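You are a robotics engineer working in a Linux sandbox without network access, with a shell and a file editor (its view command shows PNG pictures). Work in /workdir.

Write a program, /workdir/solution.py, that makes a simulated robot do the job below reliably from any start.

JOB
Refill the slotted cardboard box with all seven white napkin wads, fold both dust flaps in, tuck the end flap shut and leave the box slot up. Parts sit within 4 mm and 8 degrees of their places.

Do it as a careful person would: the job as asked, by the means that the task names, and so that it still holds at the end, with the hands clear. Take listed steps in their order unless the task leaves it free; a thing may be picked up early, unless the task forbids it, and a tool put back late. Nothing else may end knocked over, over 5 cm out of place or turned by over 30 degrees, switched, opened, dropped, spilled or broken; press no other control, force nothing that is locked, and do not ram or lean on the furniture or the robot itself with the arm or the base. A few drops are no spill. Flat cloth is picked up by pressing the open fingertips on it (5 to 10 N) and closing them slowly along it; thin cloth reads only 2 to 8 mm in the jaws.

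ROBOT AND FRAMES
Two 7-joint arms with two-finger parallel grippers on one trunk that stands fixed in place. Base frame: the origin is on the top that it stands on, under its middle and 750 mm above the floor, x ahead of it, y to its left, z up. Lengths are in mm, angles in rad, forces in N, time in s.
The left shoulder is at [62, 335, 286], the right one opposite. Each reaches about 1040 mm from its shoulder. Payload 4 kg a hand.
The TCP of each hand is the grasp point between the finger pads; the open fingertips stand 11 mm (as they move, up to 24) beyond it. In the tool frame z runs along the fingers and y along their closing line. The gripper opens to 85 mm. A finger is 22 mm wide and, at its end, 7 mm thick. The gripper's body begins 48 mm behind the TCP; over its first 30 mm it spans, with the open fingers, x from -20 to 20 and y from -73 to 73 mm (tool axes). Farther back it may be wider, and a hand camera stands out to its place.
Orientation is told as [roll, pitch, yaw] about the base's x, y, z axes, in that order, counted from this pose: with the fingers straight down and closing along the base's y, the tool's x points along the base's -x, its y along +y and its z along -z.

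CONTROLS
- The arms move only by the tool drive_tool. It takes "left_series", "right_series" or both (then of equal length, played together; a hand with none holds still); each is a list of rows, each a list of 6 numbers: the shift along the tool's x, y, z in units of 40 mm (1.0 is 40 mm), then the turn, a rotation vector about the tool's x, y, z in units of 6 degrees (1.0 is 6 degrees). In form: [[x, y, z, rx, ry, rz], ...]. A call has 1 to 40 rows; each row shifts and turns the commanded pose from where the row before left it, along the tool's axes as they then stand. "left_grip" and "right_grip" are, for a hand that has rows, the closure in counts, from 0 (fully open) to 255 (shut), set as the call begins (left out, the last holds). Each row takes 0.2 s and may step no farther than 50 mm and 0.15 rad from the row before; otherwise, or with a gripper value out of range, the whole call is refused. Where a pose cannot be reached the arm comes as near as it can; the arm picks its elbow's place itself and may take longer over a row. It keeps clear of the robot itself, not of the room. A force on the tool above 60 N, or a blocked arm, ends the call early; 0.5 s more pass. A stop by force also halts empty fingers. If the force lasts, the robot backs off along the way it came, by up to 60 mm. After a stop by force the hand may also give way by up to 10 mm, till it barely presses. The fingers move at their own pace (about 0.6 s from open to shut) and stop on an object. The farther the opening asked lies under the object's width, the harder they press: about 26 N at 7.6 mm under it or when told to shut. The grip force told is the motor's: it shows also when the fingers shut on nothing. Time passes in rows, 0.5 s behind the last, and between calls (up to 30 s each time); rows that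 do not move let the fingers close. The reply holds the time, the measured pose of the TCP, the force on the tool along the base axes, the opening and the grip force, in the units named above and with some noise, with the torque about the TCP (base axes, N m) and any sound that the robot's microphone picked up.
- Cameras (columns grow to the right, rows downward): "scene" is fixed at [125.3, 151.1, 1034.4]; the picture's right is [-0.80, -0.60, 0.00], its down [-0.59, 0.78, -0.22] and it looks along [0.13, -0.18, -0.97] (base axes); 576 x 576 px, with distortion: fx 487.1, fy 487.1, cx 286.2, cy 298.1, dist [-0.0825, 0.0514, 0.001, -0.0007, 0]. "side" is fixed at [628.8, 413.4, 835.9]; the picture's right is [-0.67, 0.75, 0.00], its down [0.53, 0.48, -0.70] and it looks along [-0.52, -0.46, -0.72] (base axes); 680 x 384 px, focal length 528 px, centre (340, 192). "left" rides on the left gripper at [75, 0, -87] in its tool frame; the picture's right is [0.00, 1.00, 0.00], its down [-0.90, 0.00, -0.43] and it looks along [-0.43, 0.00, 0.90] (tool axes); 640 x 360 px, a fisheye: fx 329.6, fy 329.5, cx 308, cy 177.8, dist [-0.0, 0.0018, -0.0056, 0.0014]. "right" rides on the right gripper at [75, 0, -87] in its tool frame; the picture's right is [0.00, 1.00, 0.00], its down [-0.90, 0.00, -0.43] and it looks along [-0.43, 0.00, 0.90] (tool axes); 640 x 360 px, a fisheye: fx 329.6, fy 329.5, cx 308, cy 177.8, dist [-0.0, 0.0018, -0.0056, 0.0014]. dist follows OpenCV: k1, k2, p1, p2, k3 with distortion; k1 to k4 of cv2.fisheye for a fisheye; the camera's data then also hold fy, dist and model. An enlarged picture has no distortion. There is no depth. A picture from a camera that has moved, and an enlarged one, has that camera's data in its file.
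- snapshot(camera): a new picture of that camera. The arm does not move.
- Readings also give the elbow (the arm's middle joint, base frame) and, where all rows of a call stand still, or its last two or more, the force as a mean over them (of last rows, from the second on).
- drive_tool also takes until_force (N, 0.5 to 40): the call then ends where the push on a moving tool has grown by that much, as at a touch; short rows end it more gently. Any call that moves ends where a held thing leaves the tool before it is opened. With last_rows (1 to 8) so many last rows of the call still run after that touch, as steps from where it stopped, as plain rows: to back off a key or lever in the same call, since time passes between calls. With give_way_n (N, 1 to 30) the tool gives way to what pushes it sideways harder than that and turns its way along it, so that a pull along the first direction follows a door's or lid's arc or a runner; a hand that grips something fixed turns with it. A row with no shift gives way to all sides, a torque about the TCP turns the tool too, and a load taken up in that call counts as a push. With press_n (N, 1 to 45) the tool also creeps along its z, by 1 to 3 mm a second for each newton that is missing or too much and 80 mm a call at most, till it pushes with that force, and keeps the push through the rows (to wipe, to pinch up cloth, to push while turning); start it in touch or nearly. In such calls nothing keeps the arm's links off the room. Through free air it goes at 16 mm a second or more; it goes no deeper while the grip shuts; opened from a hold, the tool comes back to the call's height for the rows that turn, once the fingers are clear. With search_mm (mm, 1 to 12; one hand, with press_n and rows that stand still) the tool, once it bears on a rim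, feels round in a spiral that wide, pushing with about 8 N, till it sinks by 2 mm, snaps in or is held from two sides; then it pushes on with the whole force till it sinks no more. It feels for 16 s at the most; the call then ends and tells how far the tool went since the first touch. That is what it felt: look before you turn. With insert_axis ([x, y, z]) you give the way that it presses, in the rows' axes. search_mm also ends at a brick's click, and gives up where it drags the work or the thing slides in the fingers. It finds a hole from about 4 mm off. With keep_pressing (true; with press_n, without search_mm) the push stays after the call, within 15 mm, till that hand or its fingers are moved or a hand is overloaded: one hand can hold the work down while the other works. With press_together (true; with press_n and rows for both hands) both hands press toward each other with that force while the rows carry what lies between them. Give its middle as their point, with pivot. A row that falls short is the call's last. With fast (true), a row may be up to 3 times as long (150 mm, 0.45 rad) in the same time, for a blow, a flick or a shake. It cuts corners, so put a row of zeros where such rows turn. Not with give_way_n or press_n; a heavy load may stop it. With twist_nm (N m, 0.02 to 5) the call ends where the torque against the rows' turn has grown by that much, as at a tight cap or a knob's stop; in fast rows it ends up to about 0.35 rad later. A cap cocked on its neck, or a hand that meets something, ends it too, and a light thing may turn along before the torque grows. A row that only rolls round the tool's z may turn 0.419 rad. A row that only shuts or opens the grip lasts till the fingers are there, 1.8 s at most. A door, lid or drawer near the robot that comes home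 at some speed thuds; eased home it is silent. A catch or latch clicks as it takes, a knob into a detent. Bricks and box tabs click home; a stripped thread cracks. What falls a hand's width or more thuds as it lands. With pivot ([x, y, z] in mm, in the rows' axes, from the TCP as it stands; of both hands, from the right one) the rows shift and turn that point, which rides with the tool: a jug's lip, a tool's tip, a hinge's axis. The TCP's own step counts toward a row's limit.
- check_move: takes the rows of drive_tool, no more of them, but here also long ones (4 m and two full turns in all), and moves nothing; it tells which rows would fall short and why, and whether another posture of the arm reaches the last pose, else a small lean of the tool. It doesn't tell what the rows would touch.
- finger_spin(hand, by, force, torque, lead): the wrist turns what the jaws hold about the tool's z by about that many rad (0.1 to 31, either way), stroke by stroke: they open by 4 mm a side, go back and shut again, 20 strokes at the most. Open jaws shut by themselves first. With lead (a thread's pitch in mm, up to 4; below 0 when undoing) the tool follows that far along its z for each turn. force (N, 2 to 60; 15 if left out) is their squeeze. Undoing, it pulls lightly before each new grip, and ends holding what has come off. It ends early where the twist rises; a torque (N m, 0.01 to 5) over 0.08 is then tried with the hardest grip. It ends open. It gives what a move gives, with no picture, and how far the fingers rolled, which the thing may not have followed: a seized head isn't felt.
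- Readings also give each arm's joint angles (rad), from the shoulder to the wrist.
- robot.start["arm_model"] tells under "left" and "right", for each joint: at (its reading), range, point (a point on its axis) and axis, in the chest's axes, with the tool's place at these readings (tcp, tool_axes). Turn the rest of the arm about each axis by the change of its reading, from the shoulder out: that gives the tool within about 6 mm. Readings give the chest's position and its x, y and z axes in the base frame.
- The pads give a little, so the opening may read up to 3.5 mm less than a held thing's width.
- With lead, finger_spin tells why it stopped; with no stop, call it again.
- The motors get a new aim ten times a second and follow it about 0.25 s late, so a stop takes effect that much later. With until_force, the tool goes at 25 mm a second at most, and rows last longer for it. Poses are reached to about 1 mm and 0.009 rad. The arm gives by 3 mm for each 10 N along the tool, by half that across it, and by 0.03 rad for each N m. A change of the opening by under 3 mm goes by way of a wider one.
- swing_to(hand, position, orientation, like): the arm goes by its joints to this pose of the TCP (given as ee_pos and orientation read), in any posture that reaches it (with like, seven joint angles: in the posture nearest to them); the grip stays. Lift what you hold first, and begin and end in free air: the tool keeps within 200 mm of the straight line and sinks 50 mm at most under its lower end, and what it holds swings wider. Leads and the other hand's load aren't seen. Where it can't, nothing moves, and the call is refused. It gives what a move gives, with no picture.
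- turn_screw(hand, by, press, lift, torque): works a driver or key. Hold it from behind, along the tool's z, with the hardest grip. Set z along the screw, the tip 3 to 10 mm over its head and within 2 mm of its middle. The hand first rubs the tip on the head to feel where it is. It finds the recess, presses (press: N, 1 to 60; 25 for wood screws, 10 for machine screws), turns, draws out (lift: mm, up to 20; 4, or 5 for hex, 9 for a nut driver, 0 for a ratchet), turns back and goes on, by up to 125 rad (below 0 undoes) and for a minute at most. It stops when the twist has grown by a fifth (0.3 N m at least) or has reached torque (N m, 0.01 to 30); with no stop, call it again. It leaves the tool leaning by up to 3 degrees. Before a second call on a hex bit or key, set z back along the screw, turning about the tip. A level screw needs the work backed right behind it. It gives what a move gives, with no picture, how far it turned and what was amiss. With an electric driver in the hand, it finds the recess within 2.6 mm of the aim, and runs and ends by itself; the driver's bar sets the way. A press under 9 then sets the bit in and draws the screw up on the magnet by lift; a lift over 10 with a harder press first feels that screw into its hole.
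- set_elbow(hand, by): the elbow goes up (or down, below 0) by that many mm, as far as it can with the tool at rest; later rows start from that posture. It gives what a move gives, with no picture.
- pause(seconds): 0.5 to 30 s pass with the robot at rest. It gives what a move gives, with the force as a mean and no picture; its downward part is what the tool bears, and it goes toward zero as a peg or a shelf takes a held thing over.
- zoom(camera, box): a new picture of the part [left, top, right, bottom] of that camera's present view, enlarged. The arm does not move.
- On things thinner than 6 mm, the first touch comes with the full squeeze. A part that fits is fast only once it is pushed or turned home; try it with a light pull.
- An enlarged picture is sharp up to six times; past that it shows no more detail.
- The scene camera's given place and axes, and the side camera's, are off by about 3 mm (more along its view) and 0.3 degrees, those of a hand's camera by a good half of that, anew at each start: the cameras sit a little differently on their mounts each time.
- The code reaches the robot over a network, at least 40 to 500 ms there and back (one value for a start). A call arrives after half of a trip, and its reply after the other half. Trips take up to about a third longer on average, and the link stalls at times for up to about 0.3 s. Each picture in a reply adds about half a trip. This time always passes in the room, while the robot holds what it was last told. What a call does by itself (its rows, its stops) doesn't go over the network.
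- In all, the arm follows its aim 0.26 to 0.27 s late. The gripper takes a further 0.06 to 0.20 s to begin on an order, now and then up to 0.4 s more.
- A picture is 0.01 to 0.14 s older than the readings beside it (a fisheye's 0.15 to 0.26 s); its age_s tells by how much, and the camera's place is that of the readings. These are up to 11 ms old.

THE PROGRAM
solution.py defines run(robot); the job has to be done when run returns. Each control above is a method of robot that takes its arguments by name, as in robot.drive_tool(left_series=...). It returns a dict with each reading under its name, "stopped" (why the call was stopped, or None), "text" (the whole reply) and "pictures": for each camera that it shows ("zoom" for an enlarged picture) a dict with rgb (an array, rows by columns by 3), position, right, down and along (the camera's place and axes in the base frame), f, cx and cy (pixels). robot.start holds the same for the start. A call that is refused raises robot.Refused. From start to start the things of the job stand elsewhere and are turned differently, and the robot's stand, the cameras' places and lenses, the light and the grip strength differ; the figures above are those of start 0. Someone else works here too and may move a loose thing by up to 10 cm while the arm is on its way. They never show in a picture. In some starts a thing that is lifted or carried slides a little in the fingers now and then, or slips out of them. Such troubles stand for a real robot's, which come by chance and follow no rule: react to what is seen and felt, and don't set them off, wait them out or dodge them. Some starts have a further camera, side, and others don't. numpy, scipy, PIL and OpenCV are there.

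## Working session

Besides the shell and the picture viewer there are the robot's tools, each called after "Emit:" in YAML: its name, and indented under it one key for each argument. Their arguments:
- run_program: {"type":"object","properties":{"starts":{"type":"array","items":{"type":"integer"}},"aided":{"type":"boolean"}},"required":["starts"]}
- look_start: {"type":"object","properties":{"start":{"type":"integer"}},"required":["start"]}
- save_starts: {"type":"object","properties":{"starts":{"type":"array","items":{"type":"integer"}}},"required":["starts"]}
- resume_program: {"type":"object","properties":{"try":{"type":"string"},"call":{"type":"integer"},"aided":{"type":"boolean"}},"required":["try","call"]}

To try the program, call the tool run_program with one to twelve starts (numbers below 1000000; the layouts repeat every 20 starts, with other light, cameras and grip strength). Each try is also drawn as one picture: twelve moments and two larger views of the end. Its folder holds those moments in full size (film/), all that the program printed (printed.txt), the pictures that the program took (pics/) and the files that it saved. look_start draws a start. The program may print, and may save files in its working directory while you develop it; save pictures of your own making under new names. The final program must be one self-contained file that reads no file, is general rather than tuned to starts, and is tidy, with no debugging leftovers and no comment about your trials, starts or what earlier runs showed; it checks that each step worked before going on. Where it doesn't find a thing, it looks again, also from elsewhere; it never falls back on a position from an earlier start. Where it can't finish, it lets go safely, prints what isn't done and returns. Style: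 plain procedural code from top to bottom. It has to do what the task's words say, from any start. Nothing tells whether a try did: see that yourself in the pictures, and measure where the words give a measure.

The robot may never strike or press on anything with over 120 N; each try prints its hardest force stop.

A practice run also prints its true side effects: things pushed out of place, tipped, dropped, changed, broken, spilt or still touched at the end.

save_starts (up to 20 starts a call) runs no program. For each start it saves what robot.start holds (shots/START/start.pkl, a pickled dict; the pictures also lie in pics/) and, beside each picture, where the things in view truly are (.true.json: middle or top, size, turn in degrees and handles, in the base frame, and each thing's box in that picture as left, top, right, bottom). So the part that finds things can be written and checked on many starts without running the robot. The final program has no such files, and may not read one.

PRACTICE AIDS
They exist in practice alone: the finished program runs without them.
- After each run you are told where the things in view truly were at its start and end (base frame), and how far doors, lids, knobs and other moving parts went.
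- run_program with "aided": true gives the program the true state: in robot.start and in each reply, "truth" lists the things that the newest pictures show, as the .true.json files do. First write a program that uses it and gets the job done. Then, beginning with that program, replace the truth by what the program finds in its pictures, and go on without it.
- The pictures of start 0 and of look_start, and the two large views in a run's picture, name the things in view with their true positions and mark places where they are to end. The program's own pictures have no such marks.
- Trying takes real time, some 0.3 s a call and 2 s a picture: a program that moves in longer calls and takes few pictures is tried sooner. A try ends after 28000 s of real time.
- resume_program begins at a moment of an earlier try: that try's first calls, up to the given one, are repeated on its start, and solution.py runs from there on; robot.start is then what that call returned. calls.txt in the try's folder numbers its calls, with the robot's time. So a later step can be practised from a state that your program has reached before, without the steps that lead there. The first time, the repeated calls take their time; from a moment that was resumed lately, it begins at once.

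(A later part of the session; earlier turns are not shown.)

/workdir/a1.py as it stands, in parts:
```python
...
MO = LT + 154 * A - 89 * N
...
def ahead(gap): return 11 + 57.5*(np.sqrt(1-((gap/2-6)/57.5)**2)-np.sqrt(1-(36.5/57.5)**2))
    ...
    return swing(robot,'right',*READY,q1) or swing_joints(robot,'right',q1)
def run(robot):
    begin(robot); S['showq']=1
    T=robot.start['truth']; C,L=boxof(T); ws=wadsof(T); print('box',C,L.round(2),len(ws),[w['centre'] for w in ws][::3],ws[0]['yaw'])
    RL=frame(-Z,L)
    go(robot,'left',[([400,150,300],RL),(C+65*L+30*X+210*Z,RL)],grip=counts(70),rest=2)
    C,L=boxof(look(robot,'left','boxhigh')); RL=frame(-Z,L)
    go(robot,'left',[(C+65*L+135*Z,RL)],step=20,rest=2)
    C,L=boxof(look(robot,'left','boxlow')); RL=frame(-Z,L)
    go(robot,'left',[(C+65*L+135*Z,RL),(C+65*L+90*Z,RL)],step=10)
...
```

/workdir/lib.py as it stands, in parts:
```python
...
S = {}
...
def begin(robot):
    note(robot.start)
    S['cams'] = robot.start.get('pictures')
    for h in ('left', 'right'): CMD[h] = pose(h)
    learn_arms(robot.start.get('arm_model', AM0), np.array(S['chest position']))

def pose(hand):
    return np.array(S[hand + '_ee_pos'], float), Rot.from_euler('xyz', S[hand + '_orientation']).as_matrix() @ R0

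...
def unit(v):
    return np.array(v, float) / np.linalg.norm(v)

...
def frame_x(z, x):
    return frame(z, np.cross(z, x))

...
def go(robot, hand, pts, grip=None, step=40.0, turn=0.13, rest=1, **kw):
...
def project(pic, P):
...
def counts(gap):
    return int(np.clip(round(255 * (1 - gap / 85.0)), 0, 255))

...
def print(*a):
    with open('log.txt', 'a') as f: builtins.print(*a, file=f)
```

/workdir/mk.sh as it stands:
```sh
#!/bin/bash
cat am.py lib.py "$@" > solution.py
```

```bash
cd /workdir; for d in $(ls -d runs/* | tail -3); do echo == $d; grep -v -e hover $d/log.txt | cut -c1-200; done
```

```text
== runs/013_start0
box [180.  81.   0.] [0.03 1.   0.  ] 7 [[388.0, -145.0, 61.0], [262.0, -149.0, 61.0], [136.0, -152.0, 61.0]] 92.0
l t=3.4 [212. 145. 211.] err 1.1 F [0.3, 0.7, 0.4] gap 70.5 q [0.3, -0.0, -0.6, 2.2, -0.0, 0.9, 2.3] elb [ 50. 341. 705.]  
  LOOK boxhigh t=3 box [180.0, 81.0, 41.0] yaw 88.0 tilt 0 inhand [ 30. -66. 170.] {'fr': 111.6, 're': 111.7, 'bo': 60.5, 'tu': 41.9}
l t=5.5 [183. 146. 136.] err 1.3 F [-0.5, -0.1, 0.7] gap 70.5 q [0.4, 0.1, -0.6, 2.4, 0.2, 0.6, 2.0] elb [117. 312. 704.]  
  LOOK boxlow t=6 box [180.0, 81.0, 41.0] yaw 88.0 tilt 0 inhand [  1. -65.  95.] {'fr': 111.6, 're': 111.7, 'bo': 60.5, 'tu': 41.9}
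l t=7.6 [182. 146.  90.] err 0.5 F [0.3, -0.6, 0.0] gap 70.5 q [0.6, 0.3, -0.5, 2.5, 0.4, 0.4, 1.8] elb [167. 271. 688.]  
l t=9.4 [182. 146.  90.] err 0.0 F [0.0, -0.2, 0.3] gap 47.8 q [0.6, 0.3, -0.5, 2.5, 0.4, 0.4, 1.8] elb [167. 271. 688.]  
  LOOK boxgrip t=9 box [180.0, 81.0, 41.0] yaw 88.0 tilt 0 inhand [  0. -65.  49.] {'fr': 111.7, 're': 111.8, 'bo': 60.8, 'tu': 42.5}
l t=15.3 [330. 289.  86.] err 1.0 F [-0.8, -0.2, -0.9] gap 47.8 q [-1.1, 1.7, -1.6, 1.9, 0.8, 1.5, 3.0] elb [253. 703. 246.]  
  LOOK boxwork t=15 box [283.0, 225.0, 104.0] yaw 54.0 tilt 50 inhand [ -0. -65.  50.] {'fr': 111.5, 're': 111.5, 'bo': 61.1, 'tu': 43.3}
r t=21.2 [ 604. -409.  358.] err 0.3 F [0.7, 0.1, -0.4] gap 85.1 q [-0.1, 0.1, -0.1, 2.1, -1.0, -0.3, 1.5] elb [ 100. -341.  705.]  
r t=26.5 [ 330. -220.  300.] err 0.4 F [1.1, -0.2, 0.8] gap 85.1 q [0.3, 0.3, -0.7, 1.7, -2.6, -1.7, 0.5] elb [ 196. -293.  684.]  
  LOOK survey t=26 box [283.0, 226.0, 104.0] yaw 54.0 tilt 50 inhand [  0. -65.  49.] {'fr': 111.3, 're': 111.3, 'bo': 61.3, 'tu': 43.7}
r t=29.0 [387. -68. 173.] err 2.0 F [-0.3, 0.4, -0.1] gap 23.5 q [0.6, 0.8, -0.6, 1.4, -2.5, -1.7, 0.3] elb [ 314. -161.  578.]  
  LOOK lift0 t=36 box [283.0, 226.0, 104.0] yaw 54.0 tilt 50 inhand [  0. -65.  49.] wad [25.  0. 69.] 92.0 90 {'fr': 111.1, 're': 111.1, 'bo': 61.5, 'tu': 43.9}
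r t=41.9 [238.  98. 356.] err 0.9 F [0.6, 0.1, 0.4] gap 8.3 q [-0.2, 1.2, -1.9, 1.8, -2.6, -0.8, 1.2] elb [ 432. -433.  454.]  
  LOOK front0 t=42 box [283.0, 225.0, 104.0] yaw 54.0 tilt 50 inhand [ -0. -65.  50.] wad [24. -0. 69.] -127.0 60 {'tu': 44.1, 'bo': 61.6, 'fr': 110.9, 're': 110.9}
  LOOK lift1 t=65 box [283.0, 225.0, 104.0] yaw 54.0 tilt 50 inhand [ -0. -65.  49.] wad [24. -0. 68.] 92.0 90 {'fr': 110.4, 're': 110.4, 'bo': 62.1, 'tu': 44.4}
  LOOK front1 t=71 box [283.0, 226.0, 104.0] yaw 54.0 tilt 50 inhand [  0. -65.  49.] wad [24. -0. 67.] -127.0 60 {'tu': 44.5, 'bo': 62.2, 'fr': 110.3, 're': 110.3}
  LOOK lift2 t=94 box [283.0, 225.0, 104.0] yaw 54.0 tilt 50 inhand [ -0. -65.  49.] wad [23. -0. 69.] 92.0 90 {'fr': 109.9, 're': 109.9, 'bo': 62.6, 'tu': 44.7}
  LOOK front2 t=100 box [283.0, 226.0, 104.0] yaw 54.0 tilt 50 inhand [  0. -65.  49.] wad [24. -0. 68.] -127.0 60 {'tu': 44.7, 'bo': 62.7, 'fr': 109.8, 're': 109.8}
  LOOK lift3 t=122 box [283.0, 226.0, 104.0] yaw 53.0 tilt 50 inhand [  0. -65.  49.] wad [23.  0. 67.] 92.0 90 {'fr': 109.4, 're': 109.4, 'bo': 63.1, 'tu': 44.8}
  LOOK front3 t=129 box [283.0, 226.0, 104.0] yaw 53.0 tilt 50 inhand [  0. -65.  49.] wad [23. -1. 68.] -127.0 60 {'tu': 44.8, 'bo': 63.2, 'fr': 109.2, 're': 109.2}
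  LOOK lift4 t=151 box [283.0, 226.0, 104.0] yaw 53.0 tilt 50 inhand [  0. -65.  49.] wad [23. -0. 68.] 92.0 90 {'fr': 108.9, 're': 108.9, 'bo': 63.5, 'tu': 44.8}
  LOOK front4 t=158 box [283.0, 226.0, 104.0] yaw 53.0 tilt 50 inhand [  0. -65.  49.] wad [23. -0. 68.] -127.0 60 {'tu': 44.8, 'bo': 63.6, 'fr': 108.7, 're': 108.7}
  LOOK lift5 t=181 box [283.0, 226.0, 104.0] yaw 53.0 tilt 50 inhand [  0. -65.  49.] wad [23. -0. 68.] 92.0 90 {'fr': 108.4, 're': 108.4, 'bo': 64.0, 'tu': 44.8}
  LOOK front5 t=188 box [283.0, 226.0, 104.0] yaw 53.0 tilt 50 inhand [  0. -65.  49.] wad [23.  0. 67.] -127.0 60 {'tu': 44.8, 'bo': 64.1, 'fr': 108.3, 're': 108.3}
r t=204.7 [133. -77. 174.] err 1.1 F [-0.1, -0.1, -0.8] gap 24.5 q [0.9, 0.7, -0.7, 1.8, -2.8, -1.5, -0.3] elb [ 219. -126.  622.]  
  LOOK lift6 t=212 box [283.0, 226.0, 104.0] yaw 53.0 tilt 50 inhand [  0. -65.  49.] wad [23. -0. 69.] 92.0 90 {'fr': 107.9, 're': 107.9, 'bo': 64.4, 'tu': 44.9}
r t=218.4 [239.  99. 354.] err 1.9 F [-0.2, 0.2, 0.9] gap 8.4 q [-0.2, 1.2, -1.9, 1.8, -2.5, -0.8, 1.2] elb [ 441. -428.  439.]  
  LOOK front6 t=218 box [283.0, 226.0, 104.0] yaw 53.0 tilt 50 inhand [  0. -65.  49.] wad [23. -1. 69.] -127.0 60 {'tu': 44.9, 'bo': 64.5, 'fr': 107.8, 're': 107.8}
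  LOOK boxfull t=226 box [283.0, 226.0, 104.0] yaw 53.0 tilt 50 inhand [ -0. -65.  49.] {'tu': 44.9, 'fr': 107.7, 're': 107.7, 'bo': 64.6}
r t=229.5 [300. 151. 358.] err 0.7 F [0.7, -0.3, 1.2] gap 0.2 q [0.7, 0.9, -1.4, 0.9, -2.2, -1.9, 2.4] elb [ 318. -146.  562.]  
  LOOK mouth t=230 box [283.0, 226.0, 104.0] yaw 53.0 tilt 50 inhand [  0. -65.  49.] {'tu': 44.9, 'fr': 107.7, 'bo': 64.6, 're': 107.7}
r t=247.0 [223. 210. 210.] err 1.9 F [0.3, -0.7, 0.7] gap 0.2 q [0.8, 1.0, -1.4, 1.2, -2.1, -1.6, 2.2] elb [325. -88. 503.]  heard: thud
r t=249.8 [258. 193. 287.] err 1.1 F [0.1, -0.5, 0.3] gap 0.2 q [0.7, 1.0, -1.4, 1.0, -2.2, -1.8, 2.3] elb [ 321. -109.  533.]  heard: thud
  LOOK folded t=250 box [283.0, 226.0, 104.0] yaw 53.0 tilt 50 inhand [  0. -65.  49.] {'tu': 44.9, 'bo': 64.4, 're': 34.6, 'fr': 34.8}
  LOOK pressed t=261 box [283.0, 226.0, 104.0] yaw 53.0 tilt 50 inhand [  0. -65.  49.] {'tu': 44.9, 'bo': 45.2, 're': 16.9, 'fr': 16.9}
r t=264.8 [226. 151. 283.] err 2.6 F [-1.0, -0.8, -0.5] gap 11.7 q [0.6, 0.6, -1.2, 1.6, -2.3, -1.2, 0.6] elb [ 253. -222.  644.]  
  LOOK pretuck t=265 box [283.0, 226.0, 104.0] yaw 53.0 tilt 50 inhand [  0. -65.  49.] {'tu': 44.9, 'bo': 45.2, 're': 16.9, 'fr': 16.9}
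r t=276.5 [254. 189. 220.] err 4.2 F [-2.6, -4.1, 9.1] gap 12.5 q [0.6, 0.7, -1.1, 1.6, -2.2, -1.1, 0.5] elb [ 278. -174.  608.]  
  LOOK entering t=276 box [284.0, 227.0, 100.0] yaw 53.0 tilt 49 inhand [ -0. -65.  49.] {'tu': 6.0, 'bo': 10.6, 're': 4.5, 'fr': 4.5}
r t=278.8 [257. 194. 225.] err 3.6 F [-5.6, -8.9, 5.7] gap 13.3 q [0.7, 0.7, -1.1, 1.5, -2.2, -1.1, 0.6] elb [ 280. -171.  606.]  
r t=280.2 [259. 196. 224.] err 14.6 F [0.5, 0.3, 1.3] gap 11.5 q [0.7, 0.7, -1.1, 1.5, -2.2, -1.1, 0.6] elb [ 282. -166.  605.] stopped in row 4 (right hand): the force on the tool changed by as much 
  LOOK tucked t=282 box [285.0, 230.0, 103.0] yaw 53.0 tilt 51 inhand [  1. -66.  48.] {'tu': 43.1, 'bo': 8.0, 'fr': 3.8, 're': 3.8}
l t=290.5 [185. 148.  97.] err 3.4 F [-0.6, 0.2, -2.1] gap 47.8 q [-0.0, 0.7, -1.4, 2.5, 1.0, 0.8, 1.0] elb [321. 344. 614.]  
l t=292.1 [186. 148.  91.] err 5.9 F [0.5, -0.4, -0.8] gap 47.8 q [0.0, 0.7, -1.4, 2.5, 1.1, 0.8, 1.0] elb [325. 341. 613.] stopped in row 5 (left hand): the force on the tool changed by as much as wa
l t=293.5 [186. 148.  91.] err 0.0 F [-0.1, 0.2, 0.0] gap 65.9 q [0.0, 0.7, -1.4, 2.5, 1.1, 0.8, 1.0] elb [325. 341. 613.]  
l t=296.1 [231. 147. 239.] err 1.9 F [-0.5, 0.9, -0.7] gap 65.9 q [-0.4, 0.7, -1.9, 2.1, 0.7, 1.3, 1.4] elb [290. 450. 620.]  
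  LOOK done t=296 box [183.0, 83.0, 41.0] yaw 88.0 tilt 0 inhand [ 46. -65. 199.] {'fr': 11.0, 'tu': 43.5, 're': 11.0, 'bo': 31.8}
== runs/013_start3
box [230.  80.   0.] [0.03 1.   0.  ] 7 [[455.0, -184.0, 61.0], [329.0, -177.0, 61.0], [204.0, -170.0, 61.0]] 87.0
l t=2.6 [264. 147. 208.] err 3.1 F [0.0, -0.6, 0.1] gap 70.6 q [0.4, 0.1, -0.3, 2.2, 0.0, 0.9, 2.4] elb [ 86. 326. 705.]  
  LOOK boxhigh t=3 box [230.0, 80.0, 41.0] yaw 88.0 tilt 0 inhand [ 31. -68. 167.] {'fr': 111.0, 're': 111.1, 'bo': 61.4, 'tu': 45.0}
l t=4.7 [233. 145. 133.] err 2.1 F [0.2, 0.1, 0.2] gap 70.6 q [0.5, 0.2, -0.4, 2.3, 0.1, 0.6, 2.2] elb [131. 297. 701.]  
  LOOK boxlow t=5 box [230.0, 80.0, 41.0] yaw 88.0 tilt 0 inhand [  1. -66.  92.] {'fr': 111.0, 're': 111.1, 'bo': 61.4, 'tu': 45.0}
l t=6.8 [232. 146.  90.] err 0.7 F [0.4, 0.1, 0.7] gap 70.6 q [0.6, 0.3, -0.3, 2.4, 0.2, 0.4, 2.1] elb [174. 263. 685.]  
l t=8.6 [232. 145.  91.] err 0.0 F [0.0, -0.2, 0.6] gap 48.1 q [0.6, 0.3, -0.3, 2.4, 0.2, 0.4, 2.1] elb [174. 264. 685.]  
  LOOK boxgrip t=9 box [230.0, 80.0, 41.0] yaw 88.0 tilt 0 inhand [  0. -65.  50.] {'fr': 110.9, 're': 111.0, 'bo': 61.7, 'tu': 45.0}
l t=14.3 [331. 290.  86.] err 1.4 F [0.8, 1.1, -1.1] gap 48.1 q [-1.1, 1.6, -1.5, 1.9, 0.7, 1.4, 3.1] elb [252. 706. 283.]  
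  LOOK boxwork t=14 box [283.0, 227.0, 104.0] yaw 53.0 tilt 50 inhand [  1. -65.  49.] {'fr': 110.7, 're': 110.7, 'bo': 61.8, 'tu': 45.0}
r t=20.9 [ 609. -390.  397.] err 0.5 F [-0.7, -0.3, -0.1] gap 85.1 q [1.2, 0.1, 1.2, 2.2, -1.1, -0.3, 1.4] elb [  86. -291.  704.]  
r t=26.5 [ 330. -220.  300.] err 0.5 F [0.3, -0.1, -0.1] gap 85.1 q [0.3, 0.3, -0.7, 1.7, -2.6, -1.7, 0.5] elb [ 196. -301.  686.]  
  LOOK survey t=26 box [283.0, 227.0, 104.0] yaw 53.0 tilt 50 inhand [  0. -65.  49.] {'fr': 110.5, 're': 110.5, 'bo': 62.1, 'tu': 45.0}
r t=29.0 [ 460. -106.  174.] err 1.9 F [0.2, 0.1, 0.1] gap 23.9 q [0.5, 0.9, -0.6, 1.3, -2.4, -1.7, 0.4] elb [ 343. -188.  563.]  
  LOOK lift0 t=36 box [283.0, 227.0, 104.0] yaw 53.0 tilt 50 inhand [  0. -65.  49.] wad [22. -0. 68.] 87.0 90 {'fr': 110.3, 're': 110.3, 'bo': 62.2, 'tu': 44.9}
r t=41.8 [238.  98. 356.] err 0.9 F [0.6, 0.0, 0.4] gap 8.4 q [-0.2, 1.2, -1.9, 1.8, -2.6, -0.8, 1.2] elb [ 433. -431.  452.]  
  LOOK front0 t=42 box [283.0, 227.0, 104.0] yaw 53.0 tilt 50 inhand [  0. -65.  49.] wad [22. -0. 68.] -127.0 60 {'tu': 44.9, 'bo': 62.3, 'fr': 110.2, 're': 110.2}
  LOOK lift1 t=64 box [283.0, 227.0, 104.0] yaw 53.0 tilt 50 inhand [  0. -65.  49.] wad [24. -0. 69.] 87.0 90 {'fr': 109.7, 're': 109.7, 'bo': 62.8, 'tu': 44.9}
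  LOOK front1 t=70 box [283.0, 227.0, 104.0] yaw 53.0 tilt 50 inhand [  0. -65.  49.] wad [25. -0. 68.] -127.0 60 {'tu': 44.9, 'bo': 62.9, 'fr': 109.6, 're': 109.6}
  LOOK lift2 t=93 box [283.0, 227.0, 104.0] yaw 53.0 tilt 50 inhand [  0. -65.  49.] wad [23.  0. 68.] 87.0 90 {'fr': 109.2, 're': 109.2, 'bo': 63.2, 'tu': 44.9}
  LOOK front2 t=99 box [283.0, 227.0, 104.0] yaw 53.0 tilt 50 inhand [  0. -65.  49.] wad [22. -1. 68.] -127.0 60 {'tu': 44.9, 'bo': 63.3, 'fr': 109.1, 're': 109.1}
  LOOK lift3 t=122 box [283.0, 227.0, 104.0] yaw 53.0 tilt 50 inhand [  0. -66.  49.] wad [24. -1. 68.] 87.0 90 {'fr': 108.7, 're': 108.7, 'bo': 63.7, 'tu': 44.9}
  LOOK front3 t=128 box [283.0, 227.0, 104.0] yaw 53.0 tilt 50 inhand [  0. -66.  49.] wad [24. -0. 68.] -126.0 60 {'tu': 44.9, 'bo': 63.8, 'fr': 108.6, 're': 108.6}
  LOOK lift4 t=150 box [283.0, 227.0, 104.0] yaw 53.0 tilt 50 inhand [  0. -66.  49.] wad [ 3.  0. 84.] 87.0 90 {'fr': 108.2, 're': 108.2, 'bo': 64.1, 'tu': 44.9}
  LOOK front4 t=156 box [283.0, 227.0, 104.0] yaw 53.0 tilt 50 inhand [  0. -66.  49.] wad [ 2.  0. 84.] -110.0 60 {'tu': 44.9, 'bo': 64.2, 'fr': 108.1, 're': 108.1}
r t=160.6 [277. 142. 254.] err 5.6 F [4.5, -7.3, 7.2] gap 8.3 q [-0.1, 1.3, -1.7, 1.8, -2.5, -0.7, 1.4] elb [ 461. -398.  388.]  
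  LOOK lift5 t=179 box [283.0, 225.0, 100.0] yaw 52.0 tilt 48 inhand [ -1. -64.  52.] wad [22. -1. 70.] 88.0 90 {'fr': 108.1, 're': 108.1, 'bo': 64.3, 'tu': 44.9}
  LOOK front5 t=186 box [283.0, 225.0, 100.0] yaw 52.0 tilt 48 inhand [ -1. -64.  52.] wad [22.  0. 70.] -123.0 60 {'tu': 44.9, 'bo': 64.3, 'fr': 108.1, 're': 108.1}
r t=190.3 [274. 145. 251.] err 1.5 F [-0.2, -3.0, 0.8] gap 8.6 q [-0.1, 1.3, -1.7, 1.8, -2.4, -0.7, 1.4] elb [ 466. -389.  388.]  
r t=202.5 [208. -95. 173.] err 2.8 F [-0.6, 0.8, -0.4] gap 24.3 q [0.8, 0.7, -0.7, 1.8, -2.7, -1.5, -0.1] elb [ 252. -161.  621.]  
  LOOK lift6 t=209 box [283.0, 228.0, 105.0] yaw 52.0 tilt 51 inhand [  1. -66.  47.] wad [23.  0. 67.] 88.0 90 {'fr': 107.7, 're': 107.7, 'bo': 64.6, 'tu': 44.9}
r t=216.0 [238.  98. 354.] err 1.2 F [0.2, 1.2, 0.0] gap 8.7 q [-0.2, 1.2, -1.9, 1.8, -2.6, -0.8, 1.3] elb [ 434. -433.  452.]  
  LOOK front6 t=216 box [283.0, 228.0, 105.0] yaw 52.0 tilt 51 inhand [  1. -66.  47.] wad [22.  0. 67.] -127.0 60 {'tu': 44.9, 'bo': 64.6, 'fr': 107.6, 're': 107.6}
r t=220.1 [274. 144. 252.] err 2.1 F [-1.0, -3.0, 0.7] gap 8.7 q [-0.1, 1.3, -1.7, 1.8, -2.4, -0.7, 1.4] elb [ 466. -388.  384.]  
  LOOK boxfull t=224 box [283.0, 228.0, 105.0] yaw 52.0 tilt 52 inhand [  1. -66.  48.] {'tu': 45.1, 'fr': 107.5, 're': 107.5, 'bo': 64.8}
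r t=227.0 [300. 151. 358.] err 1.0 F [0.5, -0.3, 0.1] gap 0.0 q [0.7, 0.9, -1.5, 0.9, -2.2, -1.9, 2.4] elb [ 321. -141.  554.]  
  LOOK mouth t=227 box [283.0, 228.0, 105.0] yaw 52.0 tilt 52 inhand [  1. -66.  48.] {'tu': 45.0, 'fr': 107.4, 'bo': 64.8, 're': 107.4}
r t=230.6 [322. 122. 222.] err 0.9 F [0.2, -1.4, 0.9] gap 0.0 q [0.5, 1.0, -1.5, 1.3, -2.1, -1.6, 2.3] elb [ 382. -185.  514.]  heard: crack
r t=234.8 [288. 154. 218.] err 13.7 F [6.8, -26.4, 16.2] gap 0.0 q [0.6, 1.0, -1.4, 1.3, -2.1, -1.6, 2.2] elb [ 364. -148.  511.]  
  LOOK folded t=248 box [290.0, 220.0, 99.0] yaw 52.0 tilt 48 inhand [-10. -63.  53.] {'tu': 45.0, 'bo': 65.6, 'fr': 106.6, 're': 106.6}
  LOOK pressed t=260 box [290.0, 220.0, 99.0] yaw 52.0 tilt 48 inhand [-10. -63.  53.] {'tu': 44.9, 'bo': 65.7, 'fr': 106.5, 're': 106.5}
r t=263.2 [225. 150. 283.] err 0.8 F [0.0, -0.2, -0.7] gap 12.0 q [0.6, 0.6, -1.2, 1.6, -2.3, -1.2, 0.6] elb [ 253. -223.  642.]  
  LOOK pretuck t=263 box [290.0, 220.0, 99.0] yaw 52.0 tilt 48 inhand [-10. -63.  53.] {'tu': 44.9, 'bo': 65.7, 'fr': 106.4, 're': 106.4}
  LOOK entering t=275 box [290.0, 219.0, 99.0] yaw 52.0 tilt 48 inhand [-10. -63.  54.] {'tu': 44.9, 'bo': 65.9, 're': 106.3, 'fr': 106.3}
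  LOOK tucked t=282 box [291.0, 219.0, 99.0] yaw 52.0 tilt 48 inhand [-11. -63.  53.] {'tu': 44.9, 'bo': 66.0, 'fr': 106.2, 're': 106.2}
l t=290.6 [233. 145. 100.] err 4.3 F [1.7, 0.5, 11.4] gap 42.4 q [-0.1, 0.7, -1.4, 2.4, 1.0, 0.9, 1.2] elb [337. 368. 601.]  
l t=291.6 [233. 145. 100.] err 13.5 F [-0.2, 0.1, 0.0] gap 42.4 q [-0.1, 0.7, -1.4, 2.4, 1.0, 0.9, 1.2] elb [335. 370. 601.] stopped in row 2 (left hand): the force on the tool changed by as much as w
l t=293.2 [233. 145. 100.] err 0.0 F [0.1, -0.2, -0.8] gap 66.1 q [-0.1, 0.7, -1.4, 2.4, 1.0, 0.9, 1.2] elb [332. 373. 604.]  
l t=295.6 [281. 145. 240.] err 1.7 F [-0.3, -0.4, 0.5] gap 66.1 q [-0.4, 0.7, -1.8, 2.0, 0.7, 1.3, 1.6] elb [286. 452. 619.]  
  LOOK done t=296 box [233.0, 82.0, 46.0] yaw 87.0 tilt 3 inhand [ 47. -64. 194.] {'fr': 102.7, 're': 102.8, 'bo': 69.1, 'tu': 44.9}
== runs/013_start9
box [230.  30.   0.] [0.03 1.   0.  ] 7 [[416.0, -321.0, 61.0], [300.0, -270.0, 61.0], [185.0, -219.0, 61.0]] 66.0
l t=3.6 [262.  95. 210.] err 0.4 F [0.4, -0.2, -0.2] gap 70.2 q [0.5, 0.1, -0.4, 2.1, 0.1, 0.9, 2.2] elb [116. 305. 703.]  
  LOOK boxhigh t=4 box [230.0, 30.0, 41.0] yaw 88.0 tilt 0 inhand [ 31. -66. 169.] {'fr': 111.0, 're': 111.1, 'bo': 61.4, 'tu': 45.0}
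l t=6.4 [232.  94. 135.] err 0.6 F [-0.2, -0.4, -0.4] gap 70.2 q [0.6, 0.3, -0.3, 2.2, 0.1, 0.7, 2.1] elb [149. 271. 695.]  
  LOOK boxlow t=6 box [230.0, 30.0, 41.0] yaw 88.0 tilt 0 inhand [  0. -64.  94.] {'fr': 111.0, 're': 111.1, 'bo': 61.4, 'tu': 45.0}
l t=9.2 [233.  95.  90.] err 0.8 F [0.3, 0.0, 0.8] gap 70.2 q [0.7, 0.4, -0.3, 2.3, 0.2, 0.5, 2.0] elb [184. 234. 678.]  
l t=11.1 [233.  95.  91.] err 0.0 F [0.0, 0.6, 0.7] gap 48.0 q [0.7, 0.4, -0.3, 2.3, 0.2, 0.5, 2.0] elb [184. 234. 678.]  
  LOOK boxgrip t=11 box [230.0, 30.0, 41.0] yaw 88.0 tilt 0 inhand [  1. -65.  50.] {'fr': 110.9, 're': 110.9, 'bo': 61.8, 'tu': 45.0}
l t=17.8 [331. 289.  85.] err 1.0 F [-1.2, 0.2, -0.1] gap 48.0 q [-1.1, 1.6, -1.5, 1.9, 0.7, 1.4, 3.1] elb [254. 704. 285.]  
  LOOK boxwork t=18 box [282.0, 226.0, 103.0] yaw 53.0 tilt 50 inhand [  1. -65.  49.] {'fr': 110.6, 're': 110.6, 'bo': 62.0, 'tu': 45.0}
r t=24.3 [ 588. -418.  336.] err 0.4 F [0.8, 0.7, 0.7] gap 85.1 q [-0.1, 0.1, -0.1, 2.2, -1.3, -0.3, -1.0] elb [ 103. -338.  703.]  
r t=29.4 [ 330. -220.  300.] err 0.4 F [-0.7, -1.3, 0.4] gap 85.1 q [0.3, 0.3, -0.7, 1.7, -2.6, -1.7, 0.5] elb [ 193. -296.  684.]  
  LOOK survey t=29 box [282.0, 226.0, 103.0] yaw 53.0 tilt 50 inhand [  1. -65.  50.] {'fr': 110.3, 're': 110.3, 'bo': 62.2, 'tu': 45.0}
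r t=32.6 [ 447. -249.  173.] err 0.9 F [-0.4, 0.0, 1.2] gap 24.4 q [0.2, 0.7, -0.5, 1.5, -2.5, -1.6, 0.3] elb [ 339. -279.  598.]  
  LOOK lift0 t=41 box [282.0, 226.0, 103.0] yaw 53.0 tilt 50 inhand [  1. -65.  50.] wad [23. -1. 68.] 66.0 90 {'fr': 110.1, 're': 110.1, 'bo': 62.4, 'tu': 44.9}
r t=48.0 [239.  97. 356.] err 1.3 F [0.5, 0.3, 0.2] gap 8.1 q [-0.2, 1.2, -1.9, 1.8, -2.6, -0.8, 1.3] elb [ 430. -436.  457.]  
  LOOK front0 t=48 box [282.0, 226.0, 103.0] yaw 53.0 tilt 50 inhand [  1. -65.  50.] wad [23. -0. 68.] -127.0 60 {'tu': 44.9, 'bo': 62.5, 'fr': 110.0, 're': 110.0}
  LOOK lift1 t=74 box [282.0, 226.0, 103.0] yaw 53.0 tilt 50 inhand [  1. -65.  49.] wad [23. -0. 68.] 66.0 90 {'fr': 109.5, 're': 109.5, 'bo': 62.9, 'tu': 44.9}
  LOOK front1 t=81 box [282.0, 226.0, 103.0] yaw 53.0 tilt 50 inhand [  1. -65.  49.] wad [25. -0. 73.] -125.0 60 {'tu': 44.9, 'bo': 63.1, 'fr': 109.4, 're': 109.4}
  LOOK lift2 t=106 box [282.0, 226.0, 103.0] yaw 53.0 tilt 50 inhand [  1. -65.  49.] wad [24. -1. 68.] 66.0 90 {'fr': 108.9, 're': 108.9, 'bo': 63.5, 'tu': 44.9}
  LOOK front2 t=114 box [282.0, 226.0, 103.0] yaw 53.0 tilt 50 inhand [  1. -65.  49.] wad [27. -0. 68.] -130.0 60 {'tu': 44.9, 'bo': 63.6, 'fr': 108.8, 're': 108.8}
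  LOOK lift3 t=139 box [282.0, 226.0, 103.0] yaw 53.0 tilt 50 inhand [  1. -65.  49.] wad [23. -0. 67.] 66.0 90 {'fr': 108.4, 're': 108.4, 'bo': 63.9, 'tu': 44.9}
  LOOK front3 t=147 box [282.0, 226.0, 103.0] yaw 53.0 tilt 50 inhand [  1. -65.  49.] wad [23. -0. 67.] -127.0 60 {'tu': 44.9, 'bo': 64.1, 'fr': 108.3, 're': 108.3}
  LOOK lift4 t=172 box [282.0, 226.0, 103.0] yaw 53.0 tilt 50 inhand [  1. -65.  49.] wad [24. -0. 68.] 66.0 90 {'fr': 107.9, 're': 107.9, 'bo': 64.4, 'tu': 44.9}
  LOOK front4 t=180 box [282.0, 226.0, 103.0] yaw 53.0 tilt 50 inhand [  1. -65.  49.] wad [23. -1. 68.] -127.0 60 {'tu': 44.9, 'bo': 64.5, 'fr': 107.8, 're': 107.8}
  LOOK lift5 t=206 box [281.0, 225.0, 102.0] yaw 53.0 tilt 51 inhand [  1. -66.  51.] wad [22.  0. 68.] 66.0 90 {'fr': 107.4, 're': 107.4, 'bo': 64.8, 'tu': 44.9}
  LOOK front5 t=213 box [281.0, 225.0, 102.0] yaw 53.0 tilt 51 inhand [  1. -66.  51.] wad [22. -0. 67.] -127.0 60 {'tu': 44.9, 'bo': 64.9, 'fr': 107.3, 're': 107.3}
r t=231.1 [ 217. -150.  173.] err 1.5 F [0.2, -0.3, 0.0] gap 24.1 q [0.5, 0.6, -0.6, 1.9, -2.8, -1.4, -0.2] elb [ 258. -219.  636.]  
  LOOK lift6 t=239 box [281.0, 225.0, 103.0] yaw 53.0 tilt 51 inhand [  1. -66.  51.] wad [23. -0. 68.] 66.0 90 {'fr': 107.0, 're': 107.0, 'bo': 65.2, 'tu': 44.9}
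r t=247.1 [238.  97. 355.] err 0.8 F [0.4, 0.1, 0.2] gap 8.2 q [-0.2, 1.2, -1.9, 1.8, -2.6, -0.8, 1.3] elb [ 428. -434.  458.]  
  LOOK front6 t=247 box [281.0, 225.0, 103.0] yaw 53.0 tilt 51 inhand [  1. -66.  51.] wad [23. -0. 67.] -127.0 60 {'tu': 44.9, 'bo': 65.3, 'fr': 106.9, 're': 106.9}
  LOOK boxfull t=256 box [281.0, 225.0, 103.0] yaw 53.0 tilt 51 inhand [  1. -66.  51.] {'tu': 44.9, 'fr': 106.8, 're': 106.8, 'bo': 65.4}
r t=260.4 [300. 150. 359.] err 1.4 F [0.1, -0.1, -0.4] gap 0.0 q [0.7, 0.9, -1.5, 0.9, -2.2, -1.9, 2.4] elb [ 322. -144.  560.]  
  LOOK mouth t=260 box [281.0, 225.0, 103.0] yaw 53.0 tilt 51 inhand [  1. -66.  51.] {'tu': 44.9, 'fr': 106.7, 'bo': 65.4, 're': 106.7}
  LOOK folded t=283 box [281.0, 225.0, 103.0] yaw 53.0 tilt 51 inhand [  1. -66.  50.] {'tu': 44.9, 'bo': 64.4, 're': 34.6, 'fr': 34.8}
  LOOK pressed t=296 box [281.0, 225.0, 103.0] yaw 53.0 tilt 51 inhand [  1. -66.  50.] {'tu': 44.9, 'bo': 44.0, 're': 16.3, 'fr': 16.3}
r t=301.0 [225. 151. 284.] err 2.4 F [0.5, 1.4, 0.2] gap 12.1 q [0.6, 0.6, -1.2, 1.6, -2.3, -1.2, 0.6] elb [ 250. -221.  644.]  
  LOOK pretuck t=301 box [281.0, 225.0, 103.0] yaw 53.0 tilt 51 inhand [  1. -66.  50.] {'tu': 44.9, 'bo': 44.0, 're': 16.3, 'fr': 16.3}
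r t=313.7 [253. 189. 220.] err 3.9 F [-1.4, -3.3, 7.5] gap 12.8 q [0.6, 0.7, -1.1, 1.6, -2.2, -1.1, 0.5] elb [ 276. -175.  611.]  
  LOOK entering t=314 box [282.0, 226.0, 99.0] yaw 53.0 tilt 50 inhand [  1. -66.  51.] {'tu': 5.4, 'bo': 10.6, 're': 4.5, 'fr': 4.5}
r t=316.8 [257. 193. 225.] err 4.1 F [-4.8, -7.9, 4.5] gap 13.4 q [0.7, 0.7, -1.1, 1.5, -2.2, -1.1, 0.6] elb [ 282. -171.  606.]  
r t=318.5 [258. 194. 224.] err 15.5 F [-0.5, 0.3, 1.0] gap 11.8 q [0.7, 0.7, -1.1, 1.5, -2.2, -1.1, 0.6] elb [ 281. -171.  604.] stopped in row 4 (right hand): the force on the tool changed by as much
  LOOK tucked t=321 box [284.0, 229.0, 102.0] yaw 53.0 tilt 52 inhand [  1. -66.  50.] {'tu': 43.4, 'bo': 8.4, 'fr': 3.9, 're': 3.9}
l t=330.4 [235.  98.  97.] err 4.3 F [-0.2, -0.1, -2.9] gap 48.0 q [0.0, 0.8, -1.3, 2.3, 1.0, 0.9, 1.2] elb [350. 330. 590.]  
l t=331.9 [235.  98.  94.] err 8.3 F [-0.1, -1.1, -1.3] gap 48.0 q [0.0, 0.8, -1.3, 2.3, 1.0, 0.9, 1.2] elb [351. 329. 590.] stopped in row 3 (left hand): the force on the tool changed by as much as w
l t=333.7 [235.  98.  94.] err 0.0 F [-0.6, -0.5, 0.2] gap 65.8 q [0.0, 0.8, -1.3, 2.3, 1.0, 0.9, 1.2] elb [351. 329. 590.]  
l t=336.6 [282.  95. 241.] err 1.0 F [0.4, -0.3, -0.4] gap 65.8 q [-0.2, 0.7, -1.7, 1.9, 0.7, 1.3, 1.5] elb [308. 398. 618.]  
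  LOOK done t=337 box [232.0, 33.0, 41.0] yaw 88.0 tilt 0 inhand [ 48. -64. 200.] {'fr': 11.7, 'tu': 43.8, 're': 11.7, 'bo': 33.9}
```

```bash
cd /workdir; ls runs/013_start3/*.pkl | xargs -n1 basename | tr '\n' ' '; grep -n . runs/013_start3/calls.txt | sed -n '58,70p' | cut -c1-150; python3 - <<'EOF'
import pickle,glob,numpy as np
from PIL import Image
def L(s,tag):
    d=pickle.load(open(glob.glob(f'runs/013_start{s}/d*_{tag}.pkl')[0],'rb')); return list(d['pictures'].values())[0]['rgb']
ims=[L(3,'lift3'),L(3,'lift4'),L(3,'front3'),L(3,'front4'),L(9,'lift2'),L(9,'front2'),L(0,'front2')]
M=np.hstack([i[:,245:375] for i in ims])
Image.fromarray(M).resize((M.shape[1]*2,M.shape[0]*2),Image.LANCZOS).save('v/a.png')
print(Image.open(glob.glob('runs/009_start1/pics/*zoom.png')[0]).size)
EOF
cat runs/009_start1/pics/*zoom.json
```

```text
d001_boxhigh.pkl d002_boxlow.pkl d003_boxgrip.pkl d004_boxwork.pkl d005_survey.pkl d006_hover0.pkl d007_lift0.pkl d008_front0.pkl d009_hover1.pkl d010_lift1.pkl d011_front1.pkl d012_hover2.pkl d013_lift2.pkl d014_front2.pkl d015_hover3.pkl d016_lift3.pkl d017_front3.pkl d018_hover4.pkl d019_lift4.pkl d020_front4.pkl d021_hover5.pkl d022_lift5.pkl d023_front5.pkl d024_hover6.pkl d025_lift6.pkl d026_front6.pkl d027_boxfull.pkl d028_mouth.pkl d029_folded.pkl d030_pressed.pkl d031_pretuck.pkl d032_entering.pkl d033_tucked.pkl d034_done.pkl 58:58 133.2 s drive_tool
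59:59 139.2 s drive_tool
60:60 141.1 s swing_to
61:61 143.3 s drive_tool
62:62 143.4 s snapshot
63:63 146.0 s drive_tool
64:64 147.6 s drive_tool
65:65 150.2 s drive_tool
66:66 150.5 s snapshot
67:67 156.5 s drive_tool
68:68 156.6 s snapshot
69:69 160.6 s drive_tool
70:70 162.0 s drive_tool
(680, 384)
{"position": [417.2, -841.9, 753.2], "right": [0.9704, 0.2415, 0.0], "down": [0.1465, -0.5888, -0.7949], "along": [-0.1919, 0.7714, -0.6067], "f": 2327.6, "cx": 210.4, "cy": 470.4, "age_s": 0.075}
```

View /workdir/v/a.png

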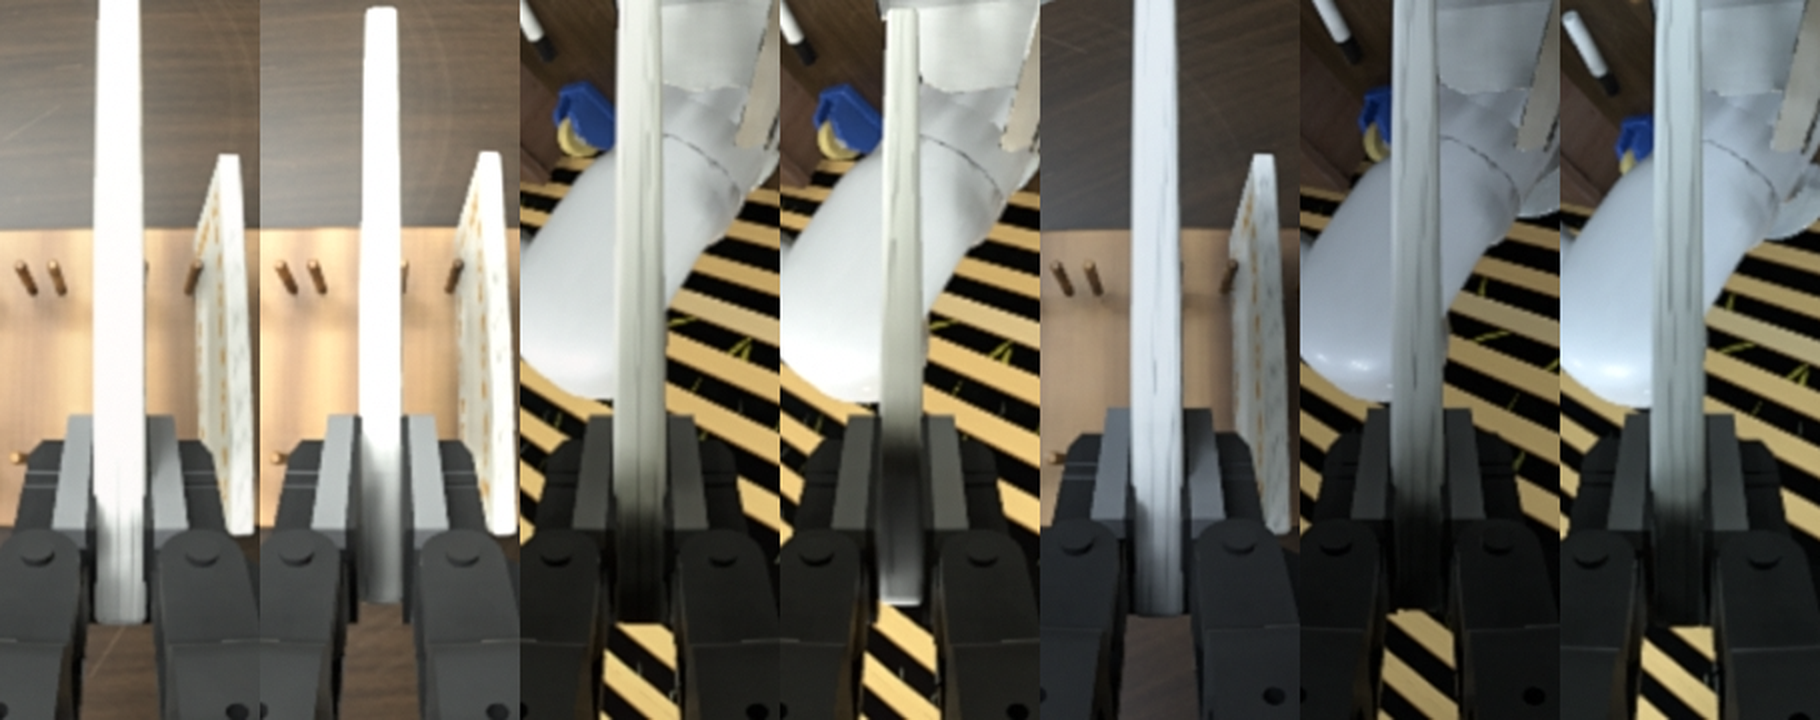

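```bash
cd /workdir; cat > dat.py <<'EOF'
import pickle,glob,numpy as np,cv2
from scipy.spatial.transform import Rotation as Rot
from PIL import Image
np.set_printoptions(precision=1,suppress=True,linewidth=220)
R0=np.diag([-1.,1,-1])
def load(f):
    d=pickle.load(open(f,'rb')); pic=list(d['pictures'].values())[0]
    for k in ('position','right','down','along'): pic[k]=np.array(pic[k],float)
    P={h:(np.array(d['S'][h+'_ee_pos']),Rot.from_euler('xyz',d['S'][h+'_orientation']).as_matrix()@R0) for h in('left','right')}
    return pic,P,d.get('truth'),d
def files(tag,runs='*'): return sorted(glob.glob(f'runs/{runs}/d*_{tag}.pkl'))
def save(im,name='v/a.png',s=1):
    im=np.ascontiguousarray(im)
    if im.dtype!=np.uint8: im=np.clip(im,0,255).astype(np.uint8)
    if s!=1: im=cv2.resize(im,None,fx=s,fy=s,interpolation=cv2.INTER_CUBIC)
    Image.fromarray(im).save(name)
def tile(ims,cols):
    h=max(i.shape[0] for i in ims); w=max(i.shape[1] for i in ims); M=np.zeros((h*((len(ims)+cols-1)//cols),w*cols,3),np.uint8)
    for k,i in enumerate(ims):
        i=np.clip(i,0,255).astype(np.uint8)
        if i.ndim==2: i=np.dstack([i]*3)
        M[k//cols*h:k//cols*h+i.shape[0],k%cols*w:k%cols*w+i.shape[1]]=i
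    return M
EOF
cat > t2.py <<'EOF'
from dat import *
from lib import project
from scipy.ndimage import gaussian_filter1d as g1
PHI=np.radians(35)
for f in files('lift?'):
    pic,P,T,d=load(f); p,R=P['right']
    e=-R[:,0]*np.cos(PHI)-R[:,2]*np.sin(PHI); u=R[:,0]*np.sin(PHI)-R[:,2]*np.cos(PHI); m=R[:,1]
    w=[t for t in T if 'wad' in t['name'] and t['centre'][2]>130 and np.linalg.norm(t['centre']-p)<130][0]
    c=np.array(w['centre'])-p; o=pic['position']
    bs=np.radians(np.arange(-38,-5,.5)); ms=np.arange(-.1,.1,.0005)
    D=-u[None]*np.cos(bs)[:,None]+e[None]*np.sin(bs)[:,None]
    Q=o+100*(D[:,None]+ms[None,:,None]*m)
    uv=project(pic,Q.reshape(-1,3)).reshape(len(bs),len(ms),2).astype('f4')
    im=cv2.remap(pic['rgb'][...,2].astype('f4'),uv[...,0],uv[...,1],cv2.INTER_CUBIC)
    G=g1(im,3,axis=1,order=1)
    def pk(v,s):
        i=v.argmax(); i=min(max(i,1),len(v)-2); return s+i+.5*(v[i-1]-v[i+1])/(v[i-1]-2*v[i]+v[i+1]-1e-9)
    W=np.array([(pk(-r[220:340],220)-pk(r[60:180],60))*.0005 for r in G])
    rho=8/W; pe=(o-p)@e+rho*np.sin(bs); pu=(o-p)@u-rho*np.cos(bs)
    k=np.polyfit(pe,pu,1)
    print(f[9:],'true e,u',np.array([c@e,c@u]),'top u',(c@u+53).round(1),'| pu',pu[::11],'slope %.1f u(-58) %.1f'%(np.degrees(k[0]),np.polyval(k,-58)))
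EOF
python3 t2.py
```

```text
start0/d007_lift0.pkl true e,u [-59.6 -42.3] top u 10.7 | pu [17.  15.9 13.3 14.5 13.7 16.7] slope -0.6 u(-58) 15.2
start0/d010_lift1.pkl true e,u [-58.5 -41.9] top u 11.1 | pu [17.6 16.2 13.2 14.8 13.3 16.6] slope -0.3 u(-58) 14.9
start0/d013_lift2.pkl true e,u [-58.5 -42.8] top u 10.2 | pu [15.4 13.8 11.9 10.3 11.3 15.2] slope -0.4 u(-58) 13.0
start0/d016_lift3.pkl true e,u [-56.9 -41.7] top u 11.3 | pu [16.  14.1 12.1 14.1 12.9 14.5] slope -0.7 u(-58) 13.7
start0/d019_lift4.pkl true e,u [-57.4 -42.5] top u 10.5 | pu [15.6 13.2 11.8 10.8 12.7 15.7] slope 1.3 u(-58) 13.0
start0/d022_lift5.pkl true e,u [-57.6 -42.4] top u 10.6 | pu [14.8 13.7 11.3 11.4 12.6 15.5] slope 1.0 u(-58) 12.9
start0/d025_lift6.pkl true e,u [-58.6 -43.5] top u 9.5 | pu [14.5 14.1 11.4 11.3 11.8 11.8] slope -2.7 u(-58) 12.0
start3/d007_lift0.pkl true e,u [-56.6 -42.8] top u 10.2 | pu [14.4 12.5 13.1 13.  14.5 15.6] slope 2.9 u(-58) 13.7
start3/d010_lift1.pkl true e,u [-59.3 -42.2] top u 10.8 | pu [13.5 12.3 14.7 15.6 13.3 11.4] slope -1.5 u(-58) 13.3
start3/d013_lift2.pkl true e,u [-57.6 -42.5] top u 10.5 | pu [13.9 12.2 15.1 15.  15.9 14.3] slope 1.6 u(-58) 14.1
start3/d016_lift3.pkl true e,u [-58.5 -42. ] top u 11.0 | pu [12.3 12.  12.3 14.8 12.6 11.5] slope -1.1 u(-58) 12.6
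start3/d019_lift4.pkl true e,u [-50.5 -67.6] top u -14.6 | pu [-20.7 -13.9 -14.9 -15.1  -7.8 -10.8] slope 5.8 u(-58) -12.3
start3/d022_lift5.pkl true e,u [-58.3 -44.2] top u 8.8 | pu [10.6  8.5 10.8 11.6 17.  14.2] slope 5.5 u(-58) 11.7
start3/d025_lift6.pkl true e,u [-57.  -42.2] top u 10.8 | pu [11.8  8.8 11.5 12.  14.4 11.1] slope 1.8 u(-58) 11.1
start9/d007_lift0.pkl true e,u [-58.1 -42.8] top u 10.2 | pu [ 7.7 10.2  9.5  9.7 12.  10.9] slope 1.8 u(-58) 9.8
start9/d010_lift1.pkl true e,u [-57.8 -42.3] top u 10.7 | pu [11.6 12.3 10.7 12.2 11.7 10.6] slope -1.5 u(-58) 11.0
start9/d013_lift2.pkl true e,u [-58.6 -41.9] top u 11.1 | pu [ 9.2 11.8  9.4 10.2 10.  10.2] slope -0.9 u(-58) 9.8
start9/d016_lift3.pkl true e,u [-57.3 -42.3] top u 10.7 | pu [ 9.2 12.1  9.6  9.9 10.   8.3] slope -3.7 u(-58) 9.6
start9/d019_lift4.pkl true e,u [-58.8 -42. ] top u 11.0 | pu [ 9.5 11.2 10.  10.5 10.5  8.8] slope -1.0 u(-58) 9.3
start9/d022_lift5.pkl true e,u [-56.9 -42.7] top u 10.3 | pu [ 8.1 11.3  9.4 10.8 10.5  8.1] slope -1.7 u(-58) 9.3
start9/d025_lift6.pkl true e,u [-57.7 -42.2] top u 10.8 | pu [ 9.   8.7 10.6  8.9 10.6  9.9] slope 0.3 u(-58) 9.7
```

```bash
cd /workdir; tail -24 runs/013_start0/calls.txt | head -12; python3 - <<'EOF'
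s=open('a1.py').read()
open('a0.py','w').write(s[:s.index('def run(robot):')])
EOF
cat > e9.py <<'EOF'
def run(robot):
    begin(robot)
    f=np.radians(22); G=20
    RR=frame_x(-A*np.cos(f)-N*np.sin(f),W)
    up=N*np.cos(f)-A*np.sin(f)
    def f2(an,back=0): return (M(an[0],0,an[1])-up*G/2-(ahead(G)+back)*RR[:,2],RR)
    def on(al,be,t,deep=0):
        al=np.radians(al); be=np.radians(be); r=77.5+t*np.sin(be)-deep
        return np.array([0,2])+r*np.array([np.sin(al),np.cos(al)])+t*np.cos(be)*np.array([-np.cos(al),np.sin(al)])
    def rep(tag,pic=False):
        r=robot.snapshot(camera='right'); T=r['truth']; F=np.array(S['right_ft_force'])
        g=lambda n:[t for t in T if t['name']==n][0]
        p,R=pose('right'); gap=S['right_finger_gap']; edge=p+up*gap/2+ahead(gap)*R[:,2]
        fold=np.array(g('tuck tab')['pivot']); hinge=np.array(g('box end flap')['pivot'])
        rad=fold-hinge; rad=unit(rad-W*(rad@W)); tan=np.cross(W,rad); tan*=-np.sign(tan@A)
        lo=edge-up*gap
        print(tag,'al',g('box end flap')['now'],'be',g('tuck tab')['now'],'edge t,r',np.round([(edge-fold)@tan,(edge-fold)@rad],1),'low',np.round((lo-fold)@tan,1),'F a,n',np.round([F@A,F@N],1),'gap',gap,'hinge',np.round([(hinge-MO)@A,(hinge-MO)@N],1),'len',np.round((fold-hinge)@rad,1))
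    go(robot,'right',[f2(on(44,45,10),40)],grip=counts(G),rest=2)
    go(robot,'right',[f2(on(44,45,10),6)],step=6,rest=2); rep('pre')
    for al,be,t,d in [(44,45,10,0),(43,20,10,0),(41,0,10,0),(34,-10,10,1),(26,-20,10,2),(18,-20,10,3),(14,-20,10,3),(11,-20,9.5,3),(9,-20,9,3),(7,-20,8.5,3)]:
        go(robot,'right',[f2(on(al,be,t,d))],step=2,rest=2); rep(str((al,be,t,d)))
    a,n=on(7,-20,8.5)
    go(robot,'right',[f2((a,n+2)),f2((a,n+9))],step=2,rest=2); rep('up')
    for d in (4,8,11,14):
        go(robot,'right',[f2((a-d,n+9))],step=2,rest=2); rep('push')
    go(robot,'right',[f2((a,n+9),40)],step=8)
    rep('end')
EOF
./mk.sh a0.py e9.py
```

```text
103 247.0 s drive_tool
104 249.8 s drive_tool
105 249.9 s snapshot
106 251.3 s drive_tool
107 253.5 s drive_tool
108 255.7 s drive_tool
109 257.5 s drive_tool
110 261.0 s drive_tool
111 261.2 s snapshot
112 264.8 s drive_tool
113 264.9 s snapshot
114 273.5 s drive_tool
```

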